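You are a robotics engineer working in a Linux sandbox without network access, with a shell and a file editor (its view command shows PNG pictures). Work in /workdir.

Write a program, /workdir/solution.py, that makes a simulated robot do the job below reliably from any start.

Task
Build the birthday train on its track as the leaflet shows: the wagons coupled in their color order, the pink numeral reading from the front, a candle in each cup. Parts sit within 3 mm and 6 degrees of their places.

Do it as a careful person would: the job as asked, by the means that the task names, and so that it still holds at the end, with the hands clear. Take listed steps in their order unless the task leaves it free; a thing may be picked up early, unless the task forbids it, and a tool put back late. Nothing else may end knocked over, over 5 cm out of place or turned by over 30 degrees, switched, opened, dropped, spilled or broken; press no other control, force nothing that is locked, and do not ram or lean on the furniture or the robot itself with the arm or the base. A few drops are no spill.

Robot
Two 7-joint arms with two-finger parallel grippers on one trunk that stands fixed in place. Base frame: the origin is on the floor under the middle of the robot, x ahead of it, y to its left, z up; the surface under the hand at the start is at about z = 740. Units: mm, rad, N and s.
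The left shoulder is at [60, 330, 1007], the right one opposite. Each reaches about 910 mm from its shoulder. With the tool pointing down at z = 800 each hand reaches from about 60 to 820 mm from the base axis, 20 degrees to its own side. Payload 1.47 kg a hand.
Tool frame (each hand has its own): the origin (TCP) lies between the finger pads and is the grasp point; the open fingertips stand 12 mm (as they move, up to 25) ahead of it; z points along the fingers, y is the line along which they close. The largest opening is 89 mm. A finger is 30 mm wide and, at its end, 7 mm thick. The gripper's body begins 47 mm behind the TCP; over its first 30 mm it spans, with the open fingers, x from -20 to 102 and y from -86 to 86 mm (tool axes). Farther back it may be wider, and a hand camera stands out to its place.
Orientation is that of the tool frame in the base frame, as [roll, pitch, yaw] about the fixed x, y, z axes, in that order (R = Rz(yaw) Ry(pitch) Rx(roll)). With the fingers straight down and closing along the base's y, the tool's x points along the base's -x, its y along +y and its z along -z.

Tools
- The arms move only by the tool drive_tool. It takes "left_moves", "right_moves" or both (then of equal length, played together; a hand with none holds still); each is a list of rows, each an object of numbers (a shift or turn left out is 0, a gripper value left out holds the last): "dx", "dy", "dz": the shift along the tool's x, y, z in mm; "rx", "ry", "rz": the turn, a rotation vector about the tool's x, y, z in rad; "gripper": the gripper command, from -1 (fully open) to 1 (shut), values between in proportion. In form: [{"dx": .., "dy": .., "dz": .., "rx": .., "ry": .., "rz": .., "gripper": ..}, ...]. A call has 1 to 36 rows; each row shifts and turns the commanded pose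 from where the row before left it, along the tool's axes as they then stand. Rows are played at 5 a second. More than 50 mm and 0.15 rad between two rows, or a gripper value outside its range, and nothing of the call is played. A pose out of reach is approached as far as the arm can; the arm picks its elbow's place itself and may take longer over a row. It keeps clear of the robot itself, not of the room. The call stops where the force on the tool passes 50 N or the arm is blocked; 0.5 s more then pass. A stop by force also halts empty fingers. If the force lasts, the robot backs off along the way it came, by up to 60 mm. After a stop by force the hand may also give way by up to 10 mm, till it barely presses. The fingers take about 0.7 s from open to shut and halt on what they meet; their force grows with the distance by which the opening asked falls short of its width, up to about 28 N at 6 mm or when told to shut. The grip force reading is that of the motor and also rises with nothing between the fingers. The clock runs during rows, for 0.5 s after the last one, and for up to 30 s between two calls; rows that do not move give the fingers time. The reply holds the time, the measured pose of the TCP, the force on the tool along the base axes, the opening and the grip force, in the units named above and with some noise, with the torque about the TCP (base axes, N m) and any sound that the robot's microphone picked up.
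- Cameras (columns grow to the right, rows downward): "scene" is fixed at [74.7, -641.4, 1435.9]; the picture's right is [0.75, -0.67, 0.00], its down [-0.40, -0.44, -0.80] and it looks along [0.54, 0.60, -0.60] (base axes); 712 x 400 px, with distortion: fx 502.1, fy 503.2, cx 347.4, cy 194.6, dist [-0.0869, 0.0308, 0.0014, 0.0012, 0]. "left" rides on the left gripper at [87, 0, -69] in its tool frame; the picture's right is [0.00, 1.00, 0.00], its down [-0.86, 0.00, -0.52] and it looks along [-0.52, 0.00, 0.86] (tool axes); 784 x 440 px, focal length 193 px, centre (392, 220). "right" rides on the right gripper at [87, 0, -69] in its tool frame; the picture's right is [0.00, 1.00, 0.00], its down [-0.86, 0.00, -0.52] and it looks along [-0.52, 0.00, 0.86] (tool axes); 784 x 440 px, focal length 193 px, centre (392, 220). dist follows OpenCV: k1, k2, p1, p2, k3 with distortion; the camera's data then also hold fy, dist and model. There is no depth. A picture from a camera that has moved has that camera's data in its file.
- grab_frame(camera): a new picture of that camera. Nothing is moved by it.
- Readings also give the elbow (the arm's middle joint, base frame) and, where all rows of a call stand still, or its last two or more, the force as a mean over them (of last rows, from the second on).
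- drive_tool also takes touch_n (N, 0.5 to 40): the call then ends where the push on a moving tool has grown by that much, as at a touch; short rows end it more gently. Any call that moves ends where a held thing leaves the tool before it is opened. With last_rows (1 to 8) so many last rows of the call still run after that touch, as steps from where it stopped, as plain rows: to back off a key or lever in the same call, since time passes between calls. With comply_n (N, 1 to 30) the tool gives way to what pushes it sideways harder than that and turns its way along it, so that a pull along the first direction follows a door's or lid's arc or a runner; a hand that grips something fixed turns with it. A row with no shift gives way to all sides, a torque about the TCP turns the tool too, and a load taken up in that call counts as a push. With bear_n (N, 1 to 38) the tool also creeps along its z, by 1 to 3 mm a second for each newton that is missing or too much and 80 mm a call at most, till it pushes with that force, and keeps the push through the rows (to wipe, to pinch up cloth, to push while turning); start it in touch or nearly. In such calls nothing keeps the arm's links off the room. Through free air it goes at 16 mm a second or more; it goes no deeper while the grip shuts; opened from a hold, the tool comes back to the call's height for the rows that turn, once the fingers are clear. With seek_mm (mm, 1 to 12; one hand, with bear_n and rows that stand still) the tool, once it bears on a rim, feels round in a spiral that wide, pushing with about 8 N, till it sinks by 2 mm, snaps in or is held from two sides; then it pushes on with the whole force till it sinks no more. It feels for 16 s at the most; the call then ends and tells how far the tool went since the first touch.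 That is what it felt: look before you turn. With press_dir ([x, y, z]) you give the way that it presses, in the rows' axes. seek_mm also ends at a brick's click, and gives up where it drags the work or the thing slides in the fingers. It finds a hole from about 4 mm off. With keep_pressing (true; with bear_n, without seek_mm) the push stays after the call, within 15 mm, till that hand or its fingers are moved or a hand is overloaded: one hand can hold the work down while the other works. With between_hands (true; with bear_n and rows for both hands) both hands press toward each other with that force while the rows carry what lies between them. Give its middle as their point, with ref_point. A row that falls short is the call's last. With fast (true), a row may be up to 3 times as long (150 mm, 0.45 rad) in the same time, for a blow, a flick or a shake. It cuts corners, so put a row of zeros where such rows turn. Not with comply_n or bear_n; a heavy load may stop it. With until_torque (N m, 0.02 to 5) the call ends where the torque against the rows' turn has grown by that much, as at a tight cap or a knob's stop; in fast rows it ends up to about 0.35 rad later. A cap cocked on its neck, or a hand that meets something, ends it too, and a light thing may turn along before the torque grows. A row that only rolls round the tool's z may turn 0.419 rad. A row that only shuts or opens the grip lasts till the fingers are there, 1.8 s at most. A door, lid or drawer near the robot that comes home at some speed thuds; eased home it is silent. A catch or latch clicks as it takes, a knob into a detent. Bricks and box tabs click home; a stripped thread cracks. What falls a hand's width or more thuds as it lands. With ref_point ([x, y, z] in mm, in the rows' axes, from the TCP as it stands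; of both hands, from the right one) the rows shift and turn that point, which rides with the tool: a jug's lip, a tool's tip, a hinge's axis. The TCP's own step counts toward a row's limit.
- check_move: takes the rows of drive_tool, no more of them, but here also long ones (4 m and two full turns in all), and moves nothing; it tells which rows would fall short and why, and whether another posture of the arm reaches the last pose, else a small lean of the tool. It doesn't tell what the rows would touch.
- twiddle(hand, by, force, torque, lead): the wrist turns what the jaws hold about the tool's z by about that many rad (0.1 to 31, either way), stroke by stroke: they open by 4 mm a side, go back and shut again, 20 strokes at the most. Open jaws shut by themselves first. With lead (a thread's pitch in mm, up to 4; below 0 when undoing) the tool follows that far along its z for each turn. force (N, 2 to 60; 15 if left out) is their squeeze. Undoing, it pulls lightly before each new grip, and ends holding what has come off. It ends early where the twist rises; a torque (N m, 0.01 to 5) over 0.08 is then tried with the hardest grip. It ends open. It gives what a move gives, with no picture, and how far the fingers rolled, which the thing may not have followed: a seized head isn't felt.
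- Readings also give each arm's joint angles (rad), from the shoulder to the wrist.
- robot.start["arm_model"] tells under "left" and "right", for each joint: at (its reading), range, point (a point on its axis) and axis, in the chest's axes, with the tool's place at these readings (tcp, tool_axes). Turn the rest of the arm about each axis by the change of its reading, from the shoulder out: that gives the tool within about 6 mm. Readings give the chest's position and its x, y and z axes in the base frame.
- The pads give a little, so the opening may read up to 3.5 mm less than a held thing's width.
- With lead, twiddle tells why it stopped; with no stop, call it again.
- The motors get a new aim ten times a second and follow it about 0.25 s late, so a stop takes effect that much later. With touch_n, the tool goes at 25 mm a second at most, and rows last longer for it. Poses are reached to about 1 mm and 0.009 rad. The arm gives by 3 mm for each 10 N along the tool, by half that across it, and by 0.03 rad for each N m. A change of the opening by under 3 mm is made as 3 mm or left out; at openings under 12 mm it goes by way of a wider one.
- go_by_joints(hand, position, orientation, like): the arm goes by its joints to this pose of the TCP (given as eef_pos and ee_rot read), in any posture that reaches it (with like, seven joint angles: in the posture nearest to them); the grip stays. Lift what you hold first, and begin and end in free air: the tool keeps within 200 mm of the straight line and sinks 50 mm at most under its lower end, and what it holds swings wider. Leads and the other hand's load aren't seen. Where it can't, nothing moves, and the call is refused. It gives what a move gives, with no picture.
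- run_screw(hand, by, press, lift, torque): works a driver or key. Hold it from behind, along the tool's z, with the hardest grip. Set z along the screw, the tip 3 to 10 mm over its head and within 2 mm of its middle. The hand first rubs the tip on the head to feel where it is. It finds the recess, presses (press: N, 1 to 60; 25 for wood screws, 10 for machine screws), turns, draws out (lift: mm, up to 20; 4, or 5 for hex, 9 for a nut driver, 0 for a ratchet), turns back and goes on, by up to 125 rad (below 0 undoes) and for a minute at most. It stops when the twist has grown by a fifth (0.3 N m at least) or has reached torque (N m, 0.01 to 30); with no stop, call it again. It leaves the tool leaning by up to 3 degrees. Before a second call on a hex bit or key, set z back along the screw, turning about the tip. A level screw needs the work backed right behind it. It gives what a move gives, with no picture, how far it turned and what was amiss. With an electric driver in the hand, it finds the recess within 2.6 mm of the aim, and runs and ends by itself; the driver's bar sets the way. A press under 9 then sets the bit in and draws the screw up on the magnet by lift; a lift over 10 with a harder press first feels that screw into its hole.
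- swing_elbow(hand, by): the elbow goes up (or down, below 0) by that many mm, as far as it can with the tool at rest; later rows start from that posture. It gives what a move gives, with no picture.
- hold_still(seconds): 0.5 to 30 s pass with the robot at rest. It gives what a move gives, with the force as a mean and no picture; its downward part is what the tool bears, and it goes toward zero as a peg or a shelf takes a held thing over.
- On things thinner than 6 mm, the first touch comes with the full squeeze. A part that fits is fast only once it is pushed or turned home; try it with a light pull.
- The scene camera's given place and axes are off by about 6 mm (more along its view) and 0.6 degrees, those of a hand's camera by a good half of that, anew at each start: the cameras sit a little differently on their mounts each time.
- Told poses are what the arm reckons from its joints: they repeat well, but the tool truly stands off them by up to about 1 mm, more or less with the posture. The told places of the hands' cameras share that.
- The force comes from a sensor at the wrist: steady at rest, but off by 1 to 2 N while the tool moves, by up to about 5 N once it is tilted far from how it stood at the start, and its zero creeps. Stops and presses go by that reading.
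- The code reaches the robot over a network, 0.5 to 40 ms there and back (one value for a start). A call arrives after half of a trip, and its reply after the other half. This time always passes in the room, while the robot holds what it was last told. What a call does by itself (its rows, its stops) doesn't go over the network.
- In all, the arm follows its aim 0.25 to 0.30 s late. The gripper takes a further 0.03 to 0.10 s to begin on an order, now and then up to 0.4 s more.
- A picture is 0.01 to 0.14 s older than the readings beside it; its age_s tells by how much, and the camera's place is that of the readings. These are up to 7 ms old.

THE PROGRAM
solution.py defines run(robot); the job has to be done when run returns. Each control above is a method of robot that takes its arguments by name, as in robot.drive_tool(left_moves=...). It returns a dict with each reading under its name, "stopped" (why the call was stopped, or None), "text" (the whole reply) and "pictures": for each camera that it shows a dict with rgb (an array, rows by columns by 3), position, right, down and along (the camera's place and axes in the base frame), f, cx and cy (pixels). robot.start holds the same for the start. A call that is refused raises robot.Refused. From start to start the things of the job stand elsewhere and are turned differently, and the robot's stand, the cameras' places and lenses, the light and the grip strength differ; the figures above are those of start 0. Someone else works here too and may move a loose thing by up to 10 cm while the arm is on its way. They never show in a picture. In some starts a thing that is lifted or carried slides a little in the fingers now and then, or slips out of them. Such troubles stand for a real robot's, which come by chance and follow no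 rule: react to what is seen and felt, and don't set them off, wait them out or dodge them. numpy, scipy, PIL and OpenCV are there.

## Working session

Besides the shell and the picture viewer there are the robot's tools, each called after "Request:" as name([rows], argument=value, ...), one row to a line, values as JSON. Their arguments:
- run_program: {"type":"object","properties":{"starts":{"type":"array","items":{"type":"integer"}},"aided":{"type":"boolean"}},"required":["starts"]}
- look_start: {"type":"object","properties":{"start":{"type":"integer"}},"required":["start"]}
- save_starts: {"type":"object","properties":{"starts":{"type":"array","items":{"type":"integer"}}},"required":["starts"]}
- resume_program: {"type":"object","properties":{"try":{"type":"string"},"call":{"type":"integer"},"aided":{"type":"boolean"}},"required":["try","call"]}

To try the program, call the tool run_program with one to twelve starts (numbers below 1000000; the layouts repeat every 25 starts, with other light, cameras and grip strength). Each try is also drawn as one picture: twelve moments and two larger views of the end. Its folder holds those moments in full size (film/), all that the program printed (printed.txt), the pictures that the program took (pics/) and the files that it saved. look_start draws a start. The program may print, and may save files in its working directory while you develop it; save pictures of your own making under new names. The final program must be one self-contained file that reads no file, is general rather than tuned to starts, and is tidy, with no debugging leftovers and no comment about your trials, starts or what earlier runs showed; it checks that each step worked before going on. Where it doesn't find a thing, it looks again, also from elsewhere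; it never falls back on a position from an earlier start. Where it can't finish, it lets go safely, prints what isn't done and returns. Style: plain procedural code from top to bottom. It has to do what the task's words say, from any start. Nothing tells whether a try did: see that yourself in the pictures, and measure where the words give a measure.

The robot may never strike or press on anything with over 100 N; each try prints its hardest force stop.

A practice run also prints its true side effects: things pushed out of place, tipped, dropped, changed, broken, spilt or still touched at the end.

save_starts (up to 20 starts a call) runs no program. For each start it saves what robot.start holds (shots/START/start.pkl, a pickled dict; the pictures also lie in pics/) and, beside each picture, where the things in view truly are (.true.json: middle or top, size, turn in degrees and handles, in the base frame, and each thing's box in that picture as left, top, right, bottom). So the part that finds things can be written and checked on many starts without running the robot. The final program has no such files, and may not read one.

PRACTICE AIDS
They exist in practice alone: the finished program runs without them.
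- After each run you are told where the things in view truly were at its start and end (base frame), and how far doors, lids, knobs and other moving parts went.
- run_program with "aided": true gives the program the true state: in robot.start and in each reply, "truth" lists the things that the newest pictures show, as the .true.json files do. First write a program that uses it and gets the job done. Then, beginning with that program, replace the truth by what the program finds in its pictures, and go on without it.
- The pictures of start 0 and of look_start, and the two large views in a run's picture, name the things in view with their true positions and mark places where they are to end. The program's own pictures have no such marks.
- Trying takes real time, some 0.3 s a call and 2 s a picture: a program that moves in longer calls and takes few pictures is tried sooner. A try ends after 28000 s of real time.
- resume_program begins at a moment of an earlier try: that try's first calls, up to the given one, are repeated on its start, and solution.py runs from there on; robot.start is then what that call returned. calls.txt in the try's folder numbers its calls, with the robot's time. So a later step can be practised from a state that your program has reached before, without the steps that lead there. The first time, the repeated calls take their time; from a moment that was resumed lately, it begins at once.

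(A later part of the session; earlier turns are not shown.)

View /workdir/runs/043_start3014/film.png

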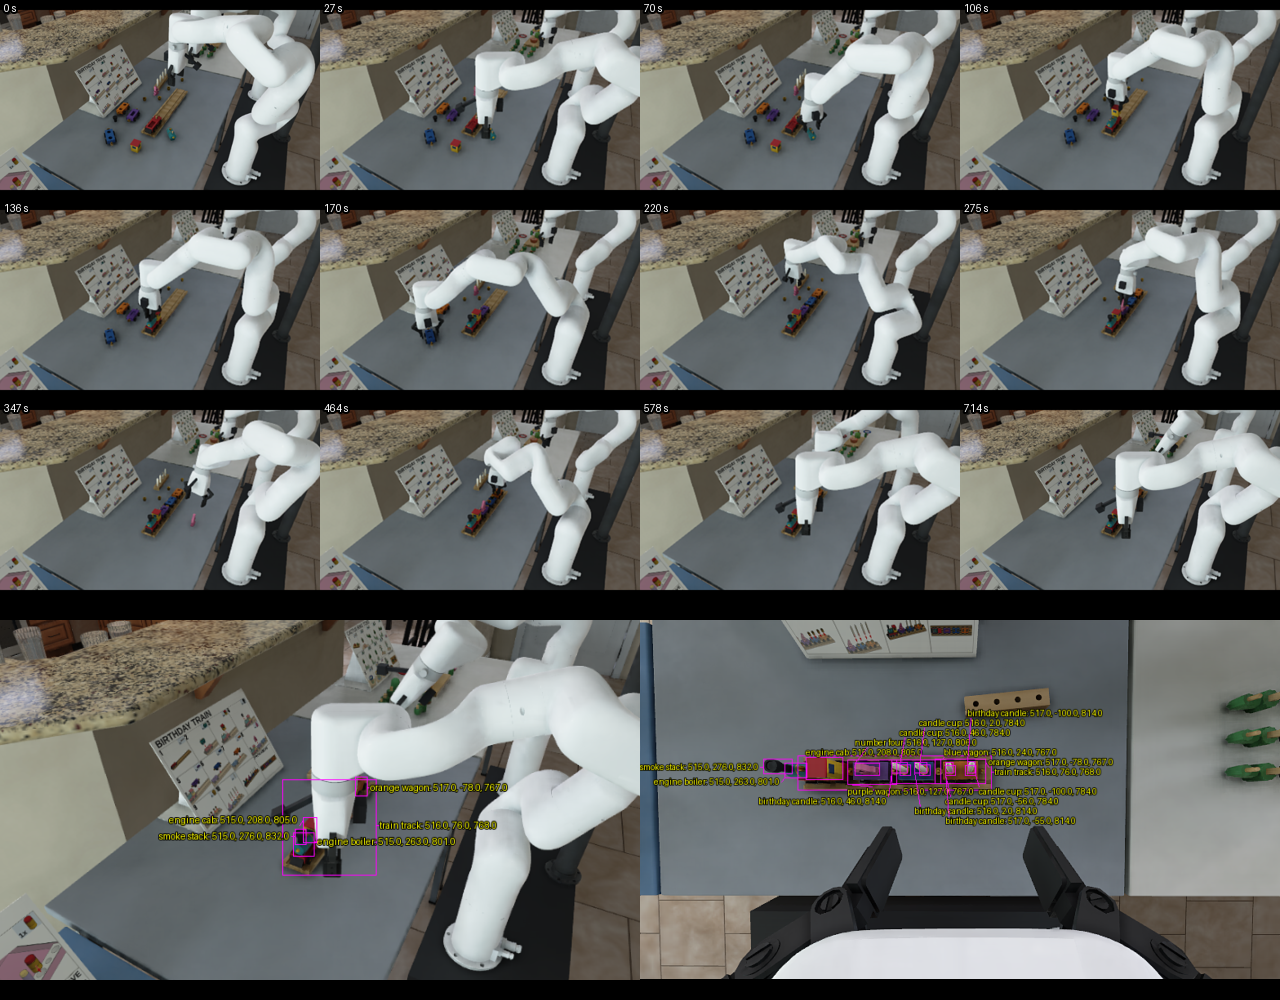

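Request:
run_program(starts=[3004,3007,3009,3011,3012,3013,3015,3016,3020,3021,3023,3024])

```text
start 3004: the program ran to its end; ended at 491 s after 303 calls; force stops 0; side effects: none; picture: runs/044_start3004/film.png
truly, at the start (base frame, mm): train track middle [524.0, 103.0, 768.0], turned -99.0 degrees; engine boiler middle [662.0, 487.0, 767.0], turned 5.0 degrees; smoke stack middle [469.0, 392.0, 755.0], turned 39.0 degrees; engine cab middle [624.0, 388.0, 763.0], turned -32.0 degrees; purple wagon middle [647.0, 145.0, 755.0], turned -94.0 degrees; blue wagon middle [705.0, 327.0, 755.0], turned -98.0 degrees; orange wagon middle [736.0, 179.0, 755.0], turned -90.0 degrees; number four middle [684.0, -231.0, 772.0], turned -90.0 degrees; candle cup middle [752.0, -111.0, 750.0], turned -55.0 degrees; birthday candle middle [743.0, -204.0, 781.0], turned -95.0 degrees; candle cup middle [651.0, -142.0, 750.0], turned -109.0 degrees; birthday candle middle [739.0, -254.0, 781.0], turned -95.0 degrees; candle cup middle [516.0, -285.0, 750.0], turned -76.0 degrees; birthday candle middle [735.0, -304.0, 781.0], turned -95.0 degrees; candle cup middle [495.0, -354.0, 750.0], turned -67.0 degrees; birthday candle middle [731.0, -354.0, 781.0], turned -95.0 degrees
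truly, at the end (base frame, mm): train track middle [524.0, 103.0, 768.0], turned -99.0 degrees; engine boiler middle [553.0, 287.0, 801.0], turned -99.0 degrees; smoke stack middle [555.0, 300.0, 832.0], turned 1.0 degrees; engine cab middle [544.0, 234.0, 805.0], turned -99.0 degrees; purple wagon middle [532.0, 153.0, 767.0], turned -99.0 degrees; blue wagon middle [516.0, 52.0, 767.0], turned -99.0 degrees; orange wagon middle [500.0, -48.0, 767.0], turned -99.0 degrees; number four middle [532.0, 152.0, 806.0], turned -100.0 degrees; candle cup middle [512.0, 30.0, 784.0], turned -79.0 degrees; birthday candle middle [520.0, 74.0, 814.0], turned 51.0 degrees; candle cup middle [520.0, 74.0, 784.0], turned 63.0 degrees; birthday candle middle [512.0, 30.0, 814.0], turned 137.0 degrees; candle cup middle [504.0, -27.0, 784.0], turned -107.0 degrees; birthday candle middle [504.0, -26.0, 814.0], turned -68.0 degrees; candle cup middle [497.0, -70.0, 784.0], turned -26.0 degrees; birthday candle middle [497.0, -70.0, 814.0], turned 142.0 degrees
The train is built.

start 3007: the program ran to its end; ended at 533 s after 321 calls; force stops 0; side effects: none; picture: runs/044_start3007/film.png
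truly, at the start (base frame, mm): train track middle [488.0, -34.0, 768.0], turned -97.0 degrees; engine boiler middle [585.0, 240.0, 767.0], turned 179.0 degrees; smoke stack middle [761.0, 261.0, 755.0], turned 91.0 degrees; engine cab middle [700.0, 322.0, 763.0], turned 77.0 degrees; purple wagon middle [633.0, 96.0, 755.0], turned -105.0 degrees; blue wagon middle [733.0, 421.0, 755.0], turned 18.0 degrees; orange wagon middle [752.0, 144.0, 755.0], turned -95.0 degrees; number four middle [618.0, -385.0, 772.0], turned 83.0 degrees; candle cup middle [583.0, -126.0, 750.0], turned -98.0 degrees; birthday candle middle [704.0, -129.0, 781.0], turned -99.0 degrees; candle cup middle [602.0, -252.0, 750.0], turned -102.0 degrees; birthday candle middle [696.0, -179.0, 781.0], turned -99.0 degrees; candle cup middle [560.0, -332.0, 750.0], turned -64.0 degrees; birthday candle middle [689.0, -228.0, 781.0], turned -99.0 degrees; candle cup middle [720.0, -356.0, 750.0], turned 119.0 degrees; birthday candle middle [681.0, -278.0, 781.0], turned -99.0 degrees
truly, at the end (base frame, mm): train track middle [488.0, -34.0, 768.0], turned -97.0 degrees; engine boiler middle [509.0, 152.0, 801.0], turned -97.0 degrees; smoke stack middle [510.0, 165.0, 832.0], turned 130.0 degrees; engine cab middle [503.0, 98.0, 805.0], turned -97.0 degrees; purple wagon middle [493.0, 16.0, 767.0], turned -96.0 degrees; blue wagon middle [482.0, -86.0, 767.0], turned -96.0 degrees; orange wagon middle [470.0, -186.0, 767.0], turned -97.0 degrees; number four middle [493.0, 16.0, 806.0], turned -96.0 degrees; candle cup middle [485.0, -64.0, 784.0], turned 176.0 degrees; birthday candle middle [485.0, -65.0, 814.0], turned 143.0 degrees; candle cup middle [479.0, -108.0, 784.0],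 turned 43.0 degrees; birthday candle middle [479.0, -108.0, 814.0], turned 53.0 degrees; candle cup middle [473.0, -164.0, 784.0], turned -84.0 degrees; birthday candle middle [473.0, -164.0, 814.0], turned 53.0 degrees; candle cup middle [468.0, -208.0, 784.0], turned 61.0 degrees; birthday candle middle [468.0, -208.0, 814.0], turned 83.0 degrees
The train is built.

start 3009: the program ran to its end; ended at 590 s after 361 calls; force stops 0; side effects: none; picture: runs/044_start3009/film.png
truly, at the start (base frame, mm): train track middle [539.0, -4.0, 768.0], turned -94.0 degrees; engine boiler middle [429.0, 178.0, 767.0], turned -113.0 degrees; smoke stack middle [411.0, 360.0, 755.0], turned -22.0 degrees; engine cab middle [791.0, 306.0, 763.0], turned -178.0 degrees; purple wagon middle [658.0, 200.0, 755.0], turned -89.0 degrees; blue wagon middle [670.0, 326.0, 755.0], turned -161.0 degrees; orange wagon middle [736.0, 171.0, 755.0], turned -97.0 degrees; number four middle [875.0, -350.0, 772.0], turned -64.0 degrees; candle cup middle [628.0, -60.0, 750.0], turned -117.0 degrees; birthday candle middle [748.0, -119.0, 781.0], turned -107.0 degrees; candle cup middle [630.0, -213.0, 750.0], turned 104.0 degrees; birthday candle middle [733.0, -167.0, 781.0], turned -107.0 degrees; candle cup middle [618.0, -272.0, 750.0], turned -30.0 degrees; birthday candle middle [719.0, -215.0, 781.0], turned -107.0 degrees; candle cup middle [633.0, -394.0, 750.0], turned 1.0 degrees; birthday candle middle [704.0, -263.0, 781.0], turned -107.0 degrees
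truly, at the end (base frame, mm): train track middle [539.0, -4.0, 768.0], turned -94.0 degrees; engine boiler middle [551.0, 182.0, 801.0], turned -94.0 degrees; smoke stack middle [552.0, 195.0, 832.0], turned -174.0 degrees; engine cab middle [547.0, 128.0, 805.0], turned -94.0 degrees; purple wagon middle [542.0, 47.0, 767.0], turned -94.0 degrees; blue wagon middle [536.0, -55.0, 767.0], turned -94.0 degrees; orange wagon middle [528.0, -158.0, 767.0], turned -94.0 degrees; number four middle [543.0, 47.0, 806.0], turned -94.0 degrees; candle cup middle [537.0, -35.0, 784.0], turned -162.0 degrees; birthday candle middle [537.0, -35.0, 814.0], turned -19.0 degrees; candle cup middle [535.0, -78.0, 784.0], turned -51.0 degrees; birthday candle middle [535.0, -77.0, 814.0], turned 26.0 degrees; candle cup middle [530.0, -136.0, 784.0], turned 176.0 degrees; birthday candle middle [530.0, -136.0, 814.0], turned -94.0 degrees; candle cup middle [527.0, -180.0, 784.0], turned -117.0 degrees; birthday candle middle [527.0, -180.0, 814.0], turned 101.0 degrees
The train is built.

start 3011: the program ran to its end; ended at 523 s after 323 calls; force stops 0; side effects: none; picture: runs/044_start3011/film.png
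truly, at the start (base frame, mm): train track middle [525.0, 69.0, 768.0], turned -90.0 degrees; engine boiler middle [366.0, 183.0, 767.0], turned 71.0 degrees; smoke stack middle [502.0, 432.0, 755.0], turned -58.0 degrees; engine cab middle [729.0, 274.0, 763.0], turned 162.0 degrees; purple wagon middle [650.0, 222.0, 755.0], turned -81.0 degrees; blue wagon middle [662.0, 346.0, 755.0], turned 1.0 degrees; orange wagon middle [744.0, 159.0, 755.0], turned -84.0 degrees; number four middle [861.0, -297.0, 772.0], turned 95.0 degrees; candle cup middle [622.0, -42.0, 750.0], turned -63.0 degrees; birthday candle middle [730.0, -35.0, 781.0], turned -85.0 degrees; candle cup middle [671.0, -158.0, 750.0], turned -99.0 degrees; birthday candle middle [734.0, -85.0, 781.0], turned -85.0 degrees; candle cup middle [688.0, -264.0, 750.0], turned 21.0 degrees; birthday candle middle [738.0, -135.0, 781.0], turned -85.0 degrees; candle cup middle [530.0, -231.0, 750.0], turned -100.0 degrees; birthday candle middle [742.0, -185.0, 781.0], turned -85.0 degrees
truly, at the end (base frame, mm): train track middle [525.0, 69.0, 768.0], turned -90.0 degrees; engine boiler middle [525.0, 256.0, 801.0], turned -90.0 degrees; smoke stack middle [525.0, 268.0, 832.0], turned -59.0 degrees; engine cab middle [525.0, 201.0, 805.0], turned -180.0 degrees; purple wagon middle [525.0, 120.0, 767.0], turned -89.0 degrees; blue wagon middle [526.0, 18.0, 767.0], turned -90.0 degrees; orange wagon middle [526.0, -84.0, 767.0], turned -90.0 degrees; number four middle [525.0, 119.0, 806.0], turned -89.0 degrees; candle cup middle [525.0, 39.0, 784.0], turned 145.0 degrees; birthday candle middle [526.0, 39.0, 814.0], turned 0.0 degrees; candle cup middle [526.0, -5.0, 784.0], turned 23.0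 degrees; birthday candle middle [526.0, -5.0, 814.0], turned 15.0 degrees; candle cup middle [526.0, -107.0, 784.0], turned 51.0 degrees; birthday candle middle [526.0, -63.0, 814.0], turned 14.0 degrees; candle cup middle [526.0, -63.0, 784.0], turned 67.0 degrees; birthday candle middle [526.0, -107.0, 814.0], turned 15.0 degrees
The train is built.

start 3012: the program ran to its end; ended at 577 s after 337 calls; force stops 0; side effects: none; picture: runs/044_start3012/film.png
truly, at the start (base frame, mm): train track middle [585.0, 50.0, 768.0], turned -90.0 degrees; engine boiler middle [393.0, 305.0, 767.0], turned -137.0 degrees; smoke stack middle [664.0, 459.0, 755.0], turned 157.0 degrees; engine cab middle [465.0, 107.0, 763.0], turned 72.0 degrees; purple wagon middle [692.0, 206.0, 755.0], turned -66.0 degrees; blue wagon middle [777.0, 393.0, 755.0], turned -67.0 degrees; orange wagon middle [800.0, 183.0, 755.0], turned -100.0 degrees; number four middle [765.0, -82.0, 772.0], turned -176.0 degrees; candle cup middle [710.0, -41.0, 750.0], turned -76.0 degrees; birthday candle middle [755.0, -194.0, 781.0], turned -97.0 degrees; candle cup middle [705.0, -113.0, 750.0], turned -112.0 degrees; birthday candle middle [749.0, -244.0, 781.0], turned -97.0 degrees; candle cup middle [565.0, -297.0, 750.0], turned -69.0 degrees; birthday candle middle [743.0, -294.0, 781.0], turned -97.0 degrees; candle cup middle [661.0, -307.0, 750.0], turned -57.0 degrees; birthday candle middle [737.0, -343.0, 781.0], turned -97.0 degrees
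truly, at the end (base frame, mm): train track middle [585.0, 50.0, 768.0], turned -90.0 degrees; engine boiler middle [585.0, 236.0, 801.0], turned -90.0 degrees; smoke stack middle [585.0, 249.0, 832.0], turned -158.0 degrees; engine cab middle [585.0, 182.0, 805.0], turned -90.0 degrees; purple wagon middle [585.0, 101.0, 767.0], turned -90.0 degrees; blue wagon middle [586.0, 0.0, 767.0], turned -90.0 degrees; orange wagon middle [585.0, -103.0, 767.0], turned -90.0 degrees; number four middle [585.0, 100.0, 806.0], turned -90.0 degrees; candle cup middle [586.0, 21.0, 784.0], turned 149.0 degrees; birthday candle middle [586.0, 21.0, 814.0], turned 30.0 degrees; candle cup middle [586.0, -23.0, 784.0], turned -113.0 degrees; birthday candle middle [586.0, -23.0, 814.0], turned 45.0 degrees; candle cup middle [586.0, -82.0, 784.0], turned 156.0 degrees; birthday candle middle [586.0, -81.0, 814.0], turned 120.0 degrees; candle cup middle [585.0, -126.0, 784.0], turned 123.0 degrees; birthday candle middle [585.0, -126.0, 814.0], turned 120.0 degrees
smoke stack: it slipped out of the fingers
cup 2: it was moved
The train is built.

start 3013: the program ran to its end; ended at 504 s after 314 calls; force stops 0; side effects: none; picture: runs/044_start3013/film.png
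truly, at the start (base frame, mm): train track middle [535.0, 0.0, 768.0], turned -90.0 degrees; engine boiler middle [506.0, 298.0, 767.0], turned -178.0 degrees; smoke stack middle [665.0, 351.0, 755.0], turned 151.0 degrees; engine cab middle [431.0, 36.0, 763.0], turned -85.0 degrees; purple wagon middle [702.0, 178.0, 755.0], turned -92.0 degrees; blue wagon middle [807.0, 306.0, 755.0], turned -94.0 degrees; orange wagon middle [713.0, 40.0, 755.0], turned -127.0 degrees; number four middle [632.0, -66.0, 772.0], turned -167.0 degrees; candle cup middle [747.0, -77.0, 750.0], turned -63.0 degrees; birthday candle middle [715.0, -205.0, 781.0], turned -79.0 degrees; candle cup middle [650.0, -230.0, 750.0], turned -107.0 degrees; birthday candle middle [725.0, -254.0, 781.0], turned -79.0 degrees; candle cup middle [604.0, -309.0, 750.0], turned -59.0 degrees; birthday candle middle [734.0, -303.0, 781.0], turned -79.0 degrees; candle cup middle [522.0, -366.0, 750.0], turned -83.0 degrees; birthday candle middle [743.0, -352.0, 781.0], turned -79.0 degrees
truly, at the end (base frame, mm): train track middle [535.0, 0.0, 768.0], turned -90.0 degrees; engine boiler middle [535.0, 186.0, 801.0], turned -90.0 degrees; smoke stack middle [535.0, 199.0, 832.0], turned 16.0 degrees; engine cab middle [535.0, 132.0, 805.0], turned -180.0 degrees; purple wagon middle [535.0, 50.0, 767.0], turned -90.0 degrees; blue wagon middle [535.0, -50.0, 767.0], turned -90.0 degrees; orange wagon middle [535.0, -152.0, 767.0], turned -90.0 degrees; number four middle [536.0, 50.0, 806.0], turned -90.0 degrees; candle cup middle [535.0, -29.0, 784.0], turned 171.0 degrees; birthday candle middle [535.0, -28.0, 814.0], turned 149.0 degrees; candle cup middle [535.0, -73.0, 784.0],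 turned 86.0 degrees; birthday candle middle [535.0, -72.0, 814.0], turned -165.0 degrees; candle cup middle [535.0, -131.0, 784.0], turned -22.0 degrees; birthday candle middle [534.0, -131.0, 814.0], turned -180.0 degrees; candle cup middle [535.0, -175.0, 784.0], turned -173.0 degrees; birthday candle middle [535.0, -175.0, 814.0], turned -180.0 degrees
The train is built.

start 3015: the program ran to its end; ended at 793 s after 429 calls; force stops 0; side effects: none; picture: runs/044_start3015/film.png
truly, at the start (base frame, mm): train track middle [502.0, -91.0, 768.0], turned -103.0 degrees; engine boiler middle [545.0, 236.0, 767.0], turned 20.0 degrees; smoke stack middle [529.0, 343.0, 755.0], turned 4.0 degrees; engine cab middle [358.0, 199.0, 763.0], turned -28.0 degrees; purple wagon middle [654.0, 105.0, 755.0], turned -85.0 degrees; blue wagon middle [714.0, 397.0, 755.0], turned -68.0 degrees; orange wagon middle [740.0, 116.0, 755.0], turned -90.0 degrees; number four middle [639.0, -30.0, 772.0], turned -140.0 degrees; candle cup middle [625.0, -193.0, 750.0], turned -66.0 degrees; birthday candle middle [700.0, -231.0, 781.0], turned -76.0 degrees; candle cup middle [627.0, -282.0, 750.0], turned -91.0 degrees; birthday candle middle [713.0, -280.0, 781.0], turned -76.0 degrees; candle cup middle [600.0, -362.0, 750.0], turned -108.0 degrees; birthday candle middle [725.0, -328.0, 781.0], turned -76.0 degrees; candle cup middle [593.0, -443.0, 750.0], turned -28.0 degrees; birthday candle middle [738.0, -377.0, 781.0], turned -76.0 degrees
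truly, at the end (base frame, mm): train track middle [503.0, -91.0, 768.0], turned -103.0 degrees; engine boiler middle [543.0, 90.0, 801.0], turned -103.0 degrees; smoke stack middle [546.0, 102.0, 832.0], turned -30.0 degrees; engine cab middle [531.0, 38.0, 805.0], turned 167.0 degrees; purple wagon middle [513.0, -42.0, 767.0], turned -102.0 degrees; blue wagon middle [491.0, -141.0, 767.0], turned -102.0 degrees; orange wagon middle [470.0, -241.0, 767.0], turned -103.0 degrees; number four middle [513.0, -43.0, 806.0], turned -102.0 degrees; candle cup middle [496.0, -120.0, 784.0], turned 178.0 degrees; birthday candle middle [495.0, -120.0, 814.0], turned 94.0 degrees; candle cup middle [487.0, -163.0, 784.0], turned 48.0 degrees; birthday candle middle [487.0, -163.0, 814.0], turned 77.0 degrees; candle cup middle [475.0, -220.0, 784.0], turned 179.0 degrees; birthday candle middle [475.0, -220.0, 814.0], turned 77.0 degrees; candle cup middle [465.0, -263.0, 784.0], turned -162.0 degrees; birthday candle middle [465.0, -262.0, 814.0], turned 78.0 degrees
smoke stack: it slipped out of the fingers
smoke stack: it slipped out of the fingers
The train is built.

start 3016: the program ran to its end; ended at 607 s after 352 calls; force stops 0; side effects: none; picture: runs/044_start3016/film.png
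truly, at the start (base frame, mm): train track middle [551.0, -82.0, 768.0], turned -92.0 degrees; engine boiler middle [330.0, 15.0, 767.0], turned 153.0 degrees; smoke stack middle [302.0, 241.0, 755.0], turned 175.0 degrees; engine cab middle [711.0, -108.0, 763.0], turned -13.0 degrees; purple wagon middle [648.0, 84.0, 755.0], turned -89.0 degrees; blue wagon middle [656.0, 273.0, 755.0], turned -85.0 degrees; orange wagon middle [738.0, 124.0, 755.0], turned -94.0 degrees; number four middle [837.0, -365.0, 772.0], turned 168.0 degrees; candle cup middle [736.0, -209.0, 750.0], turned -120.0 degrees; birthday candle middle [703.0, -278.0, 781.0], turned -84.0 degrees; candle cup middle [634.0, -317.0, 750.0], turned -133.0 degrees; birthday candle middle [709.0, -327.0, 781.0], turned -84.0 degrees; candle cup middle [579.0, -388.0, 750.0], turned -126.0 degrees; birthday candle middle [714.0, -377.0, 781.0], turned -84.0 degrees; candle cup middle [610.0, -506.0, 750.0], turned 134.0 degrees; birthday candle middle [720.0, -427.0, 781.0], turned -84.0 degrees
truly, at the end (base frame, mm): train track middle [551.0, -82.0, 768.0], turned -92.0 degrees; engine boiler middle [556.0, 104.0, 801.0], turned -92.0 degrees; smoke stack middle [556.0, 117.0, 832.0], turned 8.0 degrees; engine cab middle [555.0, 51.0, 805.0], turned -2.0 degrees; purple wagon middle [553.0, -31.0, 767.0], turned -92.0 degrees; blue wagon middle [549.0, -133.0, 767.0], turned -92.0 degrees; orange wagon middle [547.0, -236.0, 767.0], turned -91.0 degrees; number four middle [552.0, -31.0, 806.0], turned -92.0 degrees; candle cup middle [550.0, -112.0, 784.0], turned 110.0 degrees; birthday candle middle [550.0, -112.0, 814.0], turned 88.0 degrees; candle cup middle [548.0, -156.0, 784.0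], turned -114.0 degrees; birthday candle middle [548.0, -157.0, 814.0], turned 88.0 degrees; candle cup middle [547.0, -215.0, 784.0], turned 156.0 degrees; birthday candle middle [547.0, -215.0, 814.0], turned 89.0 degrees; candle cup middle [546.0, -258.0, 784.0], turned 112.0 degrees; birthday candle middle [546.0, -258.0, 814.0], turned -76.0 degrees
smoke stack: it is no longer there
The train is built.

start 3020: the program ran to its end; ended at 533 s after 332 calls; force stops 0; side effects: none; picture: runs/044_start3020/film.png
truly, at the start (base frame, mm): train track middle [535.0, 100.0, 768.0], turned -90.0 degrees; engine boiler middle [473.0, 445.0, 767.0], turned -178.0 degrees; smoke stack middle [687.0, 591.0, 755.0], turned -104.0 degrees; engine cab middle [367.0, 171.0, 763.0], turned 1.0 degrees; purple wagon middle [655.0, 330.0, 755.0], turned -108.0 degrees; blue wagon middle [771.0, 421.0, 755.0], turned -77.0 degrees; orange wagon middle [745.0, 258.0, 755.0], turned -87.0 degrees; number four middle [647.0, 58.0, 772.0], turned -37.0 degrees; candle cup middle [637.0, -82.0, 750.0], turned 69.0 degrees; birthday candle middle [712.0, -2.0, 781.0], turned -91.0 degrees; candle cup middle [493.0, -195.0, 750.0], turned -102.0 degrees; birthday candle middle [712.0, -52.0, 781.0], turned -91.0 degrees; candle cup middle [539.0, -216.0, 750.0], turned -125.0 degrees; birthday candle middle [711.0, -102.0, 781.0], turned -91.0 degrees; candle cup middle [694.0, -271.0, 750.0], turned -179.0 degrees; birthday candle middle [710.0, -152.0, 781.0], turned -91.0 degrees
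truly, at the end (base frame, mm): train track middle [535.0, 100.0, 768.0], turned -90.0 degrees; engine boiler middle [535.0, 286.0, 801.0], turned -90.0 degrees; smoke stack middle [535.0, 299.0, 832.0], turned -120.0 degrees; engine cab middle [535.0, 233.0, 805.0], turned 0.0 degrees; purple wagon middle [535.0, 150.0, 767.0], turned -90.0 degrees; blue wagon middle [535.0, 50.0, 767.0], turned -90.0 degrees; orange wagon middle [535.0, -53.0, 767.0], turned -90.0 degrees; number four middle [535.0, 150.0, 806.0], turned -90.0 degrees; candle cup middle [534.0, 70.0, 784.0], turned -86.0 degrees; birthday candle middle [534.0, 70.0, 814.0], turned -16.0 degrees; candle cup middle [535.0, 26.0, 784.0], turned 93.0 degrees; birthday candle middle [535.0, 26.0, 814.0], turned 31.0 degrees; candle cup middle [535.0, -31.0, 784.0], turned 56.0 degrees; birthday candle middle [535.0, -31.0, 814.0], turned 46.0 degrees; candle cup middle [535.0, -75.0, 784.0], turned -15.0 degrees; birthday candle middle [535.0, -74.0, 814.0], turned 115.0 degrees
The train is built.

start 3021: the program ran to its end; ended at 576 s after 345 calls; force stops 0; side effects: none; picture: runs/044_start3021/film.png
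truly, at the start (base frame, mm): train track middle [541.0, 41.0, 768.0], turned -92.0 degrees; engine boiler middle [408.0, 184.0, 767.0], turned -39.0 degrees; smoke stack middle [440.0, 333.0, 755.0], turned -167.0 degrees; engine cab middle [644.0, 498.0, 763.0], turned 98.0 degrees; purple wagon middle [636.0, 89.0, 755.0], turned -90.0 degrees; blue wagon middle [619.0, 377.0, 755.0], turned -171.0 degrees; orange wagon middle [745.0, 141.0, 755.0], turned -92.0 degrees; number four middle [348.0, -209.0, 772.0], turned -174.0 degrees; candle cup middle [704.0, -99.0, 750.0], turned -72.0 degrees; birthday candle middle [773.0, -213.0, 781.0], turned -96.0 degrees; candle cup middle [630.0, -156.0, 750.0], turned -92.0 degrees; birthday candle middle [768.0, -263.0, 781.0], turned -96.0 degrees; candle cup middle [579.0, -298.0, 750.0], turned -123.0 degrees; birthday candle middle [762.0, -312.0, 781.0], turned -96.0 degrees; candle cup middle [603.0, -225.0, 750.0], turned -40.0 degrees; birthday candle middle [757.0, -362.0, 781.0], turned -96.0 degrees
truly, at the end (base frame, mm): train track middle [541.0, 41.0, 768.0], turned -92.0 degrees; engine boiler middle [546.0, 228.0, 801.0], turned -92.0 degrees; smoke stack middle [546.0, 241.0, 832.0], turned 57.0 degrees; engine cab middle [544.0, 173.0, 805.0], turned -2.0 degrees; purple wagon middle [543.0, 93.0, 767.0], turned -92.0 degrees; blue wagon middle [540.0, -9.0, 767.0], turned -92.0 degrees; orange wagon middle [537.0, -113.0, 767.0], turned -92.0 degrees; number four middle [543.0, 92.0, 806.0], turned -92.0 degrees; candle cup middle [539.0, -32.0, 784.0], turned -135.0 degrees; birthday candle middle [540.0, 12.0, 814.0], turned 12.0 degrees; candle cup middle [540.0, 11.0, 784.0], turned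 162.0 degrees; birthday candle middle [539.0, -31.0, 814.0], turned -9.0 degrees; candle cup middle [537.0, -135.0, 784.0], turned -141.0 degrees; birthday candle middle [538.0, -91.0, 814.0], turned -16.0 degrees; candle cup middle [538.0, -91.0, 784.0], turned -177.0 degrees; birthday candle middle [537.0, -136.0, 814.0], turned -16.0 degrees
The train is built.

start 3023: the program ran to its end; ended at 493 s after 307 calls; force stops 0; side effects: none; picture: runs/044_start3023/film.png
truly, at the start (base frame, mm): train track middle [531.0, -16.0, 768.0], turned -93.0 degrees; engine boiler middle [792.0, 305.0, 767.0], turned -122.0 degrees; smoke stack middle [343.0, 178.0, 755.0], turned -162.0 degrees; engine cab middle [617.0, 324.0, 763.0], turned -124.0 degrees; purple wagon middle [655.0, 200.0, 755.0], turned -84.0 degrees; blue wagon middle [619.0, 456.0, 755.0], turned 139.0 degrees; orange wagon middle [754.0, 157.0, 755.0], turned -101.0 degrees; number four middle [676.0, -369.0, 772.0], turned -116.0 degrees; candle cup middle [609.0, -154.0, 750.0], turned -96.0 degrees; birthday candle middle [682.0, -142.0, 781.0], turned -88.0 degrees; candle cup middle [622.0, -222.0, 750.0], turned -108.0 degrees; birthday candle middle [683.0, -192.0, 781.0], turned -88.0 degrees; candle cup middle [525.0, -335.0, 750.0], turned -102.0 degrees; birthday candle middle [685.0, -242.0, 781.0], turned -88.0 degrees; candle cup middle [599.0, -282.0, 750.0], turned 154.0 degrees; birthday candle middle [687.0, -292.0, 781.0], turned -88.0 degrees
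truly, at the end (base frame, mm): train track middle [531.0, -16.0, 768.0], turned -93.0 degrees; engine boiler middle [539.0, 170.0, 801.0], turned -92.0 degrees; smoke stack middle [540.0, 183.0, 832.0], turned 135.0 degrees; engine cab middle [536.0, 117.0, 805.0], turned 177.0 degrees; purple wagon middle [534.0, 35.0, 767.0], turned -93.0 degrees; blue wagon middle [528.0, -66.0, 767.0], turned -93.0 degrees; orange wagon middle [524.0, -168.0, 767.0], turned -93.0 degrees; number four middle [534.0, 35.0, 806.0], turned -93.0 degrees; candle cup middle [530.0, -45.0, 784.0], turned 34.0 degrees; birthday candle middle [530.0, -45.0, 814.0], turned 162.0 degrees; candle cup middle [527.0, -89.0, 784.0], turned 128.0 degrees; birthday candle middle [526.0, -89.0, 814.0], turned -153.0 degrees; candle cup middle [523.0, -191.0, 784.0], turned -151.0 degrees; birthday candle middle [525.0, -146.0, 814.0], turned 177.0 degrees; candle cup middle [525.0, -147.0, 784.0], turned 110.0 degrees; birthday candle middle [523.0, -191.0, 814.0], turned 177.0 degrees
The train is built.

start 3024: the program ran to its end; ended at 676 s after 390 calls; force stops 0; side effects: none; picture: runs/044_start3024/film.png
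truly, at the start (base frame, mm): train track middle [586.0, 40.0, 768.0], turned -92.0 degrees; engine boiler middle [582.0, 474.0, 767.0], turned 84.0 degrees; smoke stack middle [531.0, 317.0, 755.0], turned -14.0 degrees; engine cab middle [447.0, 334.0, 763.0], turned -141.0 degrees; purple wagon middle [751.0, 242.0, 755.0], turned -81.0 degrees; blue wagon middle [721.0, 396.0, 755.0], turned -79.0 degrees; orange wagon middle [757.0, 95.0, 755.0], turned -123.0 degrees; number four middle [786.0, -89.0, 772.0], turned -71.0 degrees; candle cup middle [678.0, -97.0, 750.0], turned 39.0 degrees; birthday candle middle [769.0, -184.0, 781.0], turned -102.0 degrees; candle cup middle [684.0, -210.0, 750.0], turned -103.0 degrees; birthday candle middle [759.0, -233.0, 781.0], turned -102.0 degrees; candle cup middle [555.0, -224.0, 750.0], turned -114.0 degrees; birthday candle middle [749.0, -282.0, 781.0], turned -102.0 degrees; candle cup middle [564.0, -373.0, 750.0], turned -112.0 degrees; birthday candle middle [738.0, -331.0, 781.0], turned -102.0 degrees
truly, at the end (base frame, mm): train track middle [586.0, 40.0, 768.0], turned -92.0 degrees; engine boiler middle [591.0, 226.0, 801.0], turned -92.0 degrees; smoke stack middle [591.0, 240.0, 832.0], turned 148.0 degrees; engine cab middle [589.0, 172.0, 805.0], turned -2.0 degrees; purple wagon middle [588.0, 90.0, 767.0], turned -92.0 degrees; blue wagon middle [585.0, -11.0, 767.0], turned -92.0 degrees; orange wagon middle [583.0, -113.0, 767.0], turned -91.0 degrees; number four middle [587.0, 89.0, 806.0], turned -92.0 degrees; candle cup middle [585.0, 10.0, 784.0], turned -44.0 degrees; birthday candle middle [585.0, 9.0, 814.0], turned -31.0 degrees; candle cup middle [584.0, -92.0, 784.0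], turned 21.0 degrees; birthday candle middle [585.0, -33.0, 814.0], turned 28.0 degrees; candle cup middle [584.0, -33.0, 784.0], turned 146.0 degrees; birthday candle middle [584.0, -91.0, 814.0], turned 43.0 degrees; candle cup middle [582.0, -136.0, 784.0], turned 52.0 degrees; birthday candle middle [582.0, -136.0, 814.0], turned 178.0 degrees
cab: it slipped out of the fingers
purple wagon: it slipped out of the fingers
cup 1: it slipped out of the fingers
The train is built.
```

```bash
cd /workdir && md5sum solution.py final_v3.py && cat > end044.txt <<'E'
[(3004,(524,103,-99),[(553,287,801,-99),(555,300,832,1),(544,234,805,-99),(532,153,767,-99),(516,52,767,-99),(500,-48,767,-99),(532,152,806,-100)],[(512,30),(520,74),(504,-27),(497,-70)],[(520,74),(512,30),(504,-26),(497,-70)]),
(3007,(488,-34,-97),[(509,152,801,-97),(510,165,832,130),(503,98,805,-97),(493,16,767,-96),(482,-86,767,-96),(470,-186,767,-97),(493,16,806,-96)],[(485,-64),(479,-108),(473,-164),(468,-208)],[(485,-65),(479,-108),(473,-164),(468,-208)]),
(3009,(539,-4,-94),[(551,182,801,-94),(552,195,832,-174),(547,128,805,-94),(542,47,767,-94),(536,-55,767,-94),(528,-158,767,-94),(543,47,806,-94)],[(537,-35),(535,-78),(530,-136),(527,-180)],[(537,-35),(535,-77),(530,-136),(527,-180)]),
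(3011,(525,69,-90),[(525,256,801,-90),(525,268,832,-59),(525,201,805,-180),(525,120,767,-89),(526,18,767,-90),(526,-84,767,-90),(525,119,806,-89)],[(525,39),(526,-5),(526,-107),(526,-63)],[(526,39),(526,-5),(526,-63),(526,-107)]),
(3012,(585,50,-90),[(585,236,801,-90),(585,249,832,-158),(585,182,805,-90),(585,101,767,-90),(586,0,767,-90),(585,-103,767,-90),(585,100,806,-90)],[(586,21),(586,-23),(586,-82),(585,-126)],[(586,21),(586,-23),(586,-81),(585,-126)]),
(3013,(535,0,-90),[(535,186,801,-90),(535,199,832,16),(535,132,805,-180),(535,50,767,-90),(535,-50,767,-90),(535,-152,767,-90),(536,50,806,-90)],[(535,-29),(535,-73),(535,-131),(535,-175)],[(535,-28),(535,-72),(534,-131),(535,-175)]),
(3015,(503,-91,-103),[(543,90,801,-103),(546,102,832,-30),(531,38,805,167),(513,-42,767,-102),(491,-141,767,-102),(470,-241,767,-103),(513,-43,806,-102)],[(496,-120),(487,-163),(475,-220),(465,-263)],[(495,-120),(487,-163),(475,-220),(465,-262)]),
(3016,(551,-82,-92),[(556,104,801,-92),(556,117,832,8),(555,51,805,-2),(553,-31,767,-92),(549,-133,767,-92),(547,-236,767,-91),(552,-31,806,-92)],[(550,-112),(548,-156),(547,-215),(546,-258)],[(550,-112),(548,-157),(547,-215),(546,-258)]),
(3020,(535,100,-90),[(535,286,801,-90),(535,299,832,-120),(535,233,805,0),(535,150,767,-90),(535,50,767,-90),(535,-53,767,-90),(535,150,806,-90)],[(534,70),(535,26),(535,-31),(535,-75)],[(534,70),(535,26),(535,-31),(535,-74)]),
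(3021,(541,41,-92),[(546,228,801,-92),(546,241,832,57),(544,173,805,-2),(543,93,767,-92),(540,-9,767,-92),(537,-113,767,-92),(543,92,806,-92)],[(539,-32),(540,11),(537,-135),(538,-91)],[(540,12),(539,-31),(538,-91),(537,-136)]),
(3023,(531,-16,-93),[(539,170,801,-92),(540,183,832,135),(536,117,805,177),(534,35,767,-93),(528,-66,767,-93),(524,-168,767,-93),(534,35,806,-93)],[(530,-45),(527,-89),(523,-191),(525,-147)],[(530,-45),(526,-89),(525,-146),(523,-191)]),
(3024,(586,40,-92),[(591,226,801,-92),(591,240,832,148),(589,172,805,-2),(588,90,767,-92),(585,-11,767,-92),(583,-113,767,-91),(587,89,806,-92)],[(585,10),(584,-92),(584,-33),(582,-136)],[(585,9),(585,-33),(584,-91),(582,-136)])]
E
python3 measure.py end044.txt; echo; grep -c slipped runs/04[34]_*/printed.txt | grep -v ':0'; cat runs/04[34]_*/printed.txt | sed 's/^[^:]*: //' | sort | uniq -c; for d in runs/04[34]_*; do cmp $d/solution.py solution.py; done
```

```text
4ed320749fc2b6ad991e9f5ae0b77c56  solution.py
4ed320749fc2b6ad991e9f5ae0b77c56  final_v3.py
3004 worst candle3 1.5 mm; worst turn 1 deg
3007 worst blue 1.3 mm; worst turn 1 deg
3009 worst orange 1.8 mm; worst turn 0 deg
3011 worst boiler 1.0 mm; worst turn 1 deg
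3012 worst cup1 1.4 mm; worst turn 0 deg
3013 worst candle1 2.0 mm; worst turn 0 deg
3015 worst stack 1.6 mm; worst turn 1 deg
3016 worst candle2 1.4 mm; worst turn 1 deg
3020 worst candle4 2.0 mm; worst turn 0 deg
3021 worst candle2 2.0 mm; worst turn 0 deg
3023 worst candle2 2.0 mm; worst turn 1 deg
3024 worst candle3 1.7 mm; worst turn 1 deg

runs/043_start3002/printed.txt:1
runs/043_start3003/printed.txt:1
runs/043_start3006/printed.txt:1
runs/043_start3019/printed.txt:2
runs/044_start3012/printed.txt:1
runs/044_start3015/printed.txt:2
runs/044_start3024/printed.txt:3
     24 The train is built.
      1 it does not go in
      2 it is no longer there
     11 it slipped out of the fingers
      1 it was moved
      1 its place is not as expected
```

View /workdir/runs/044_start3024/film.png

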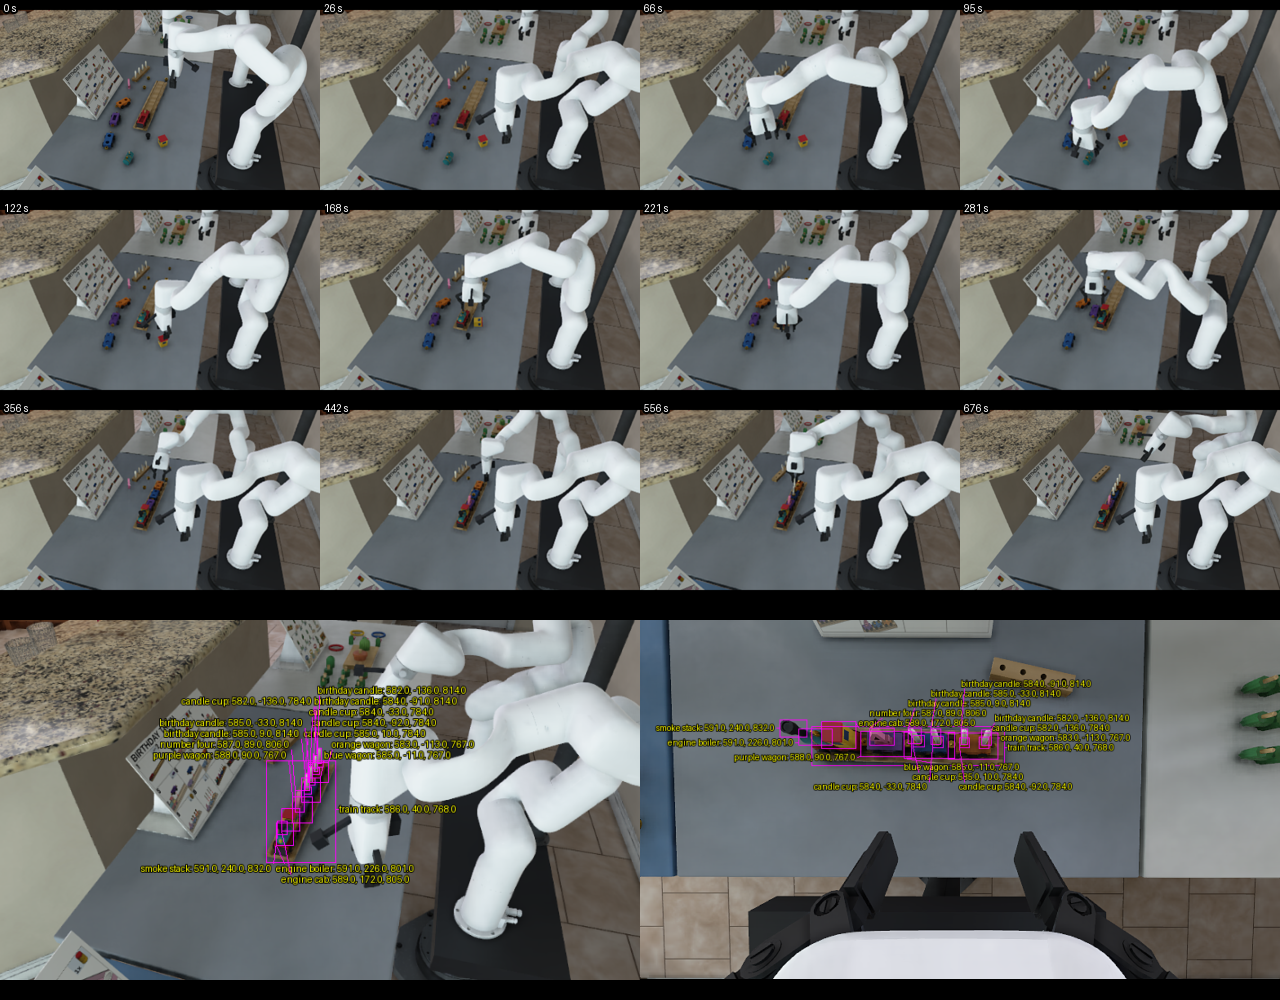

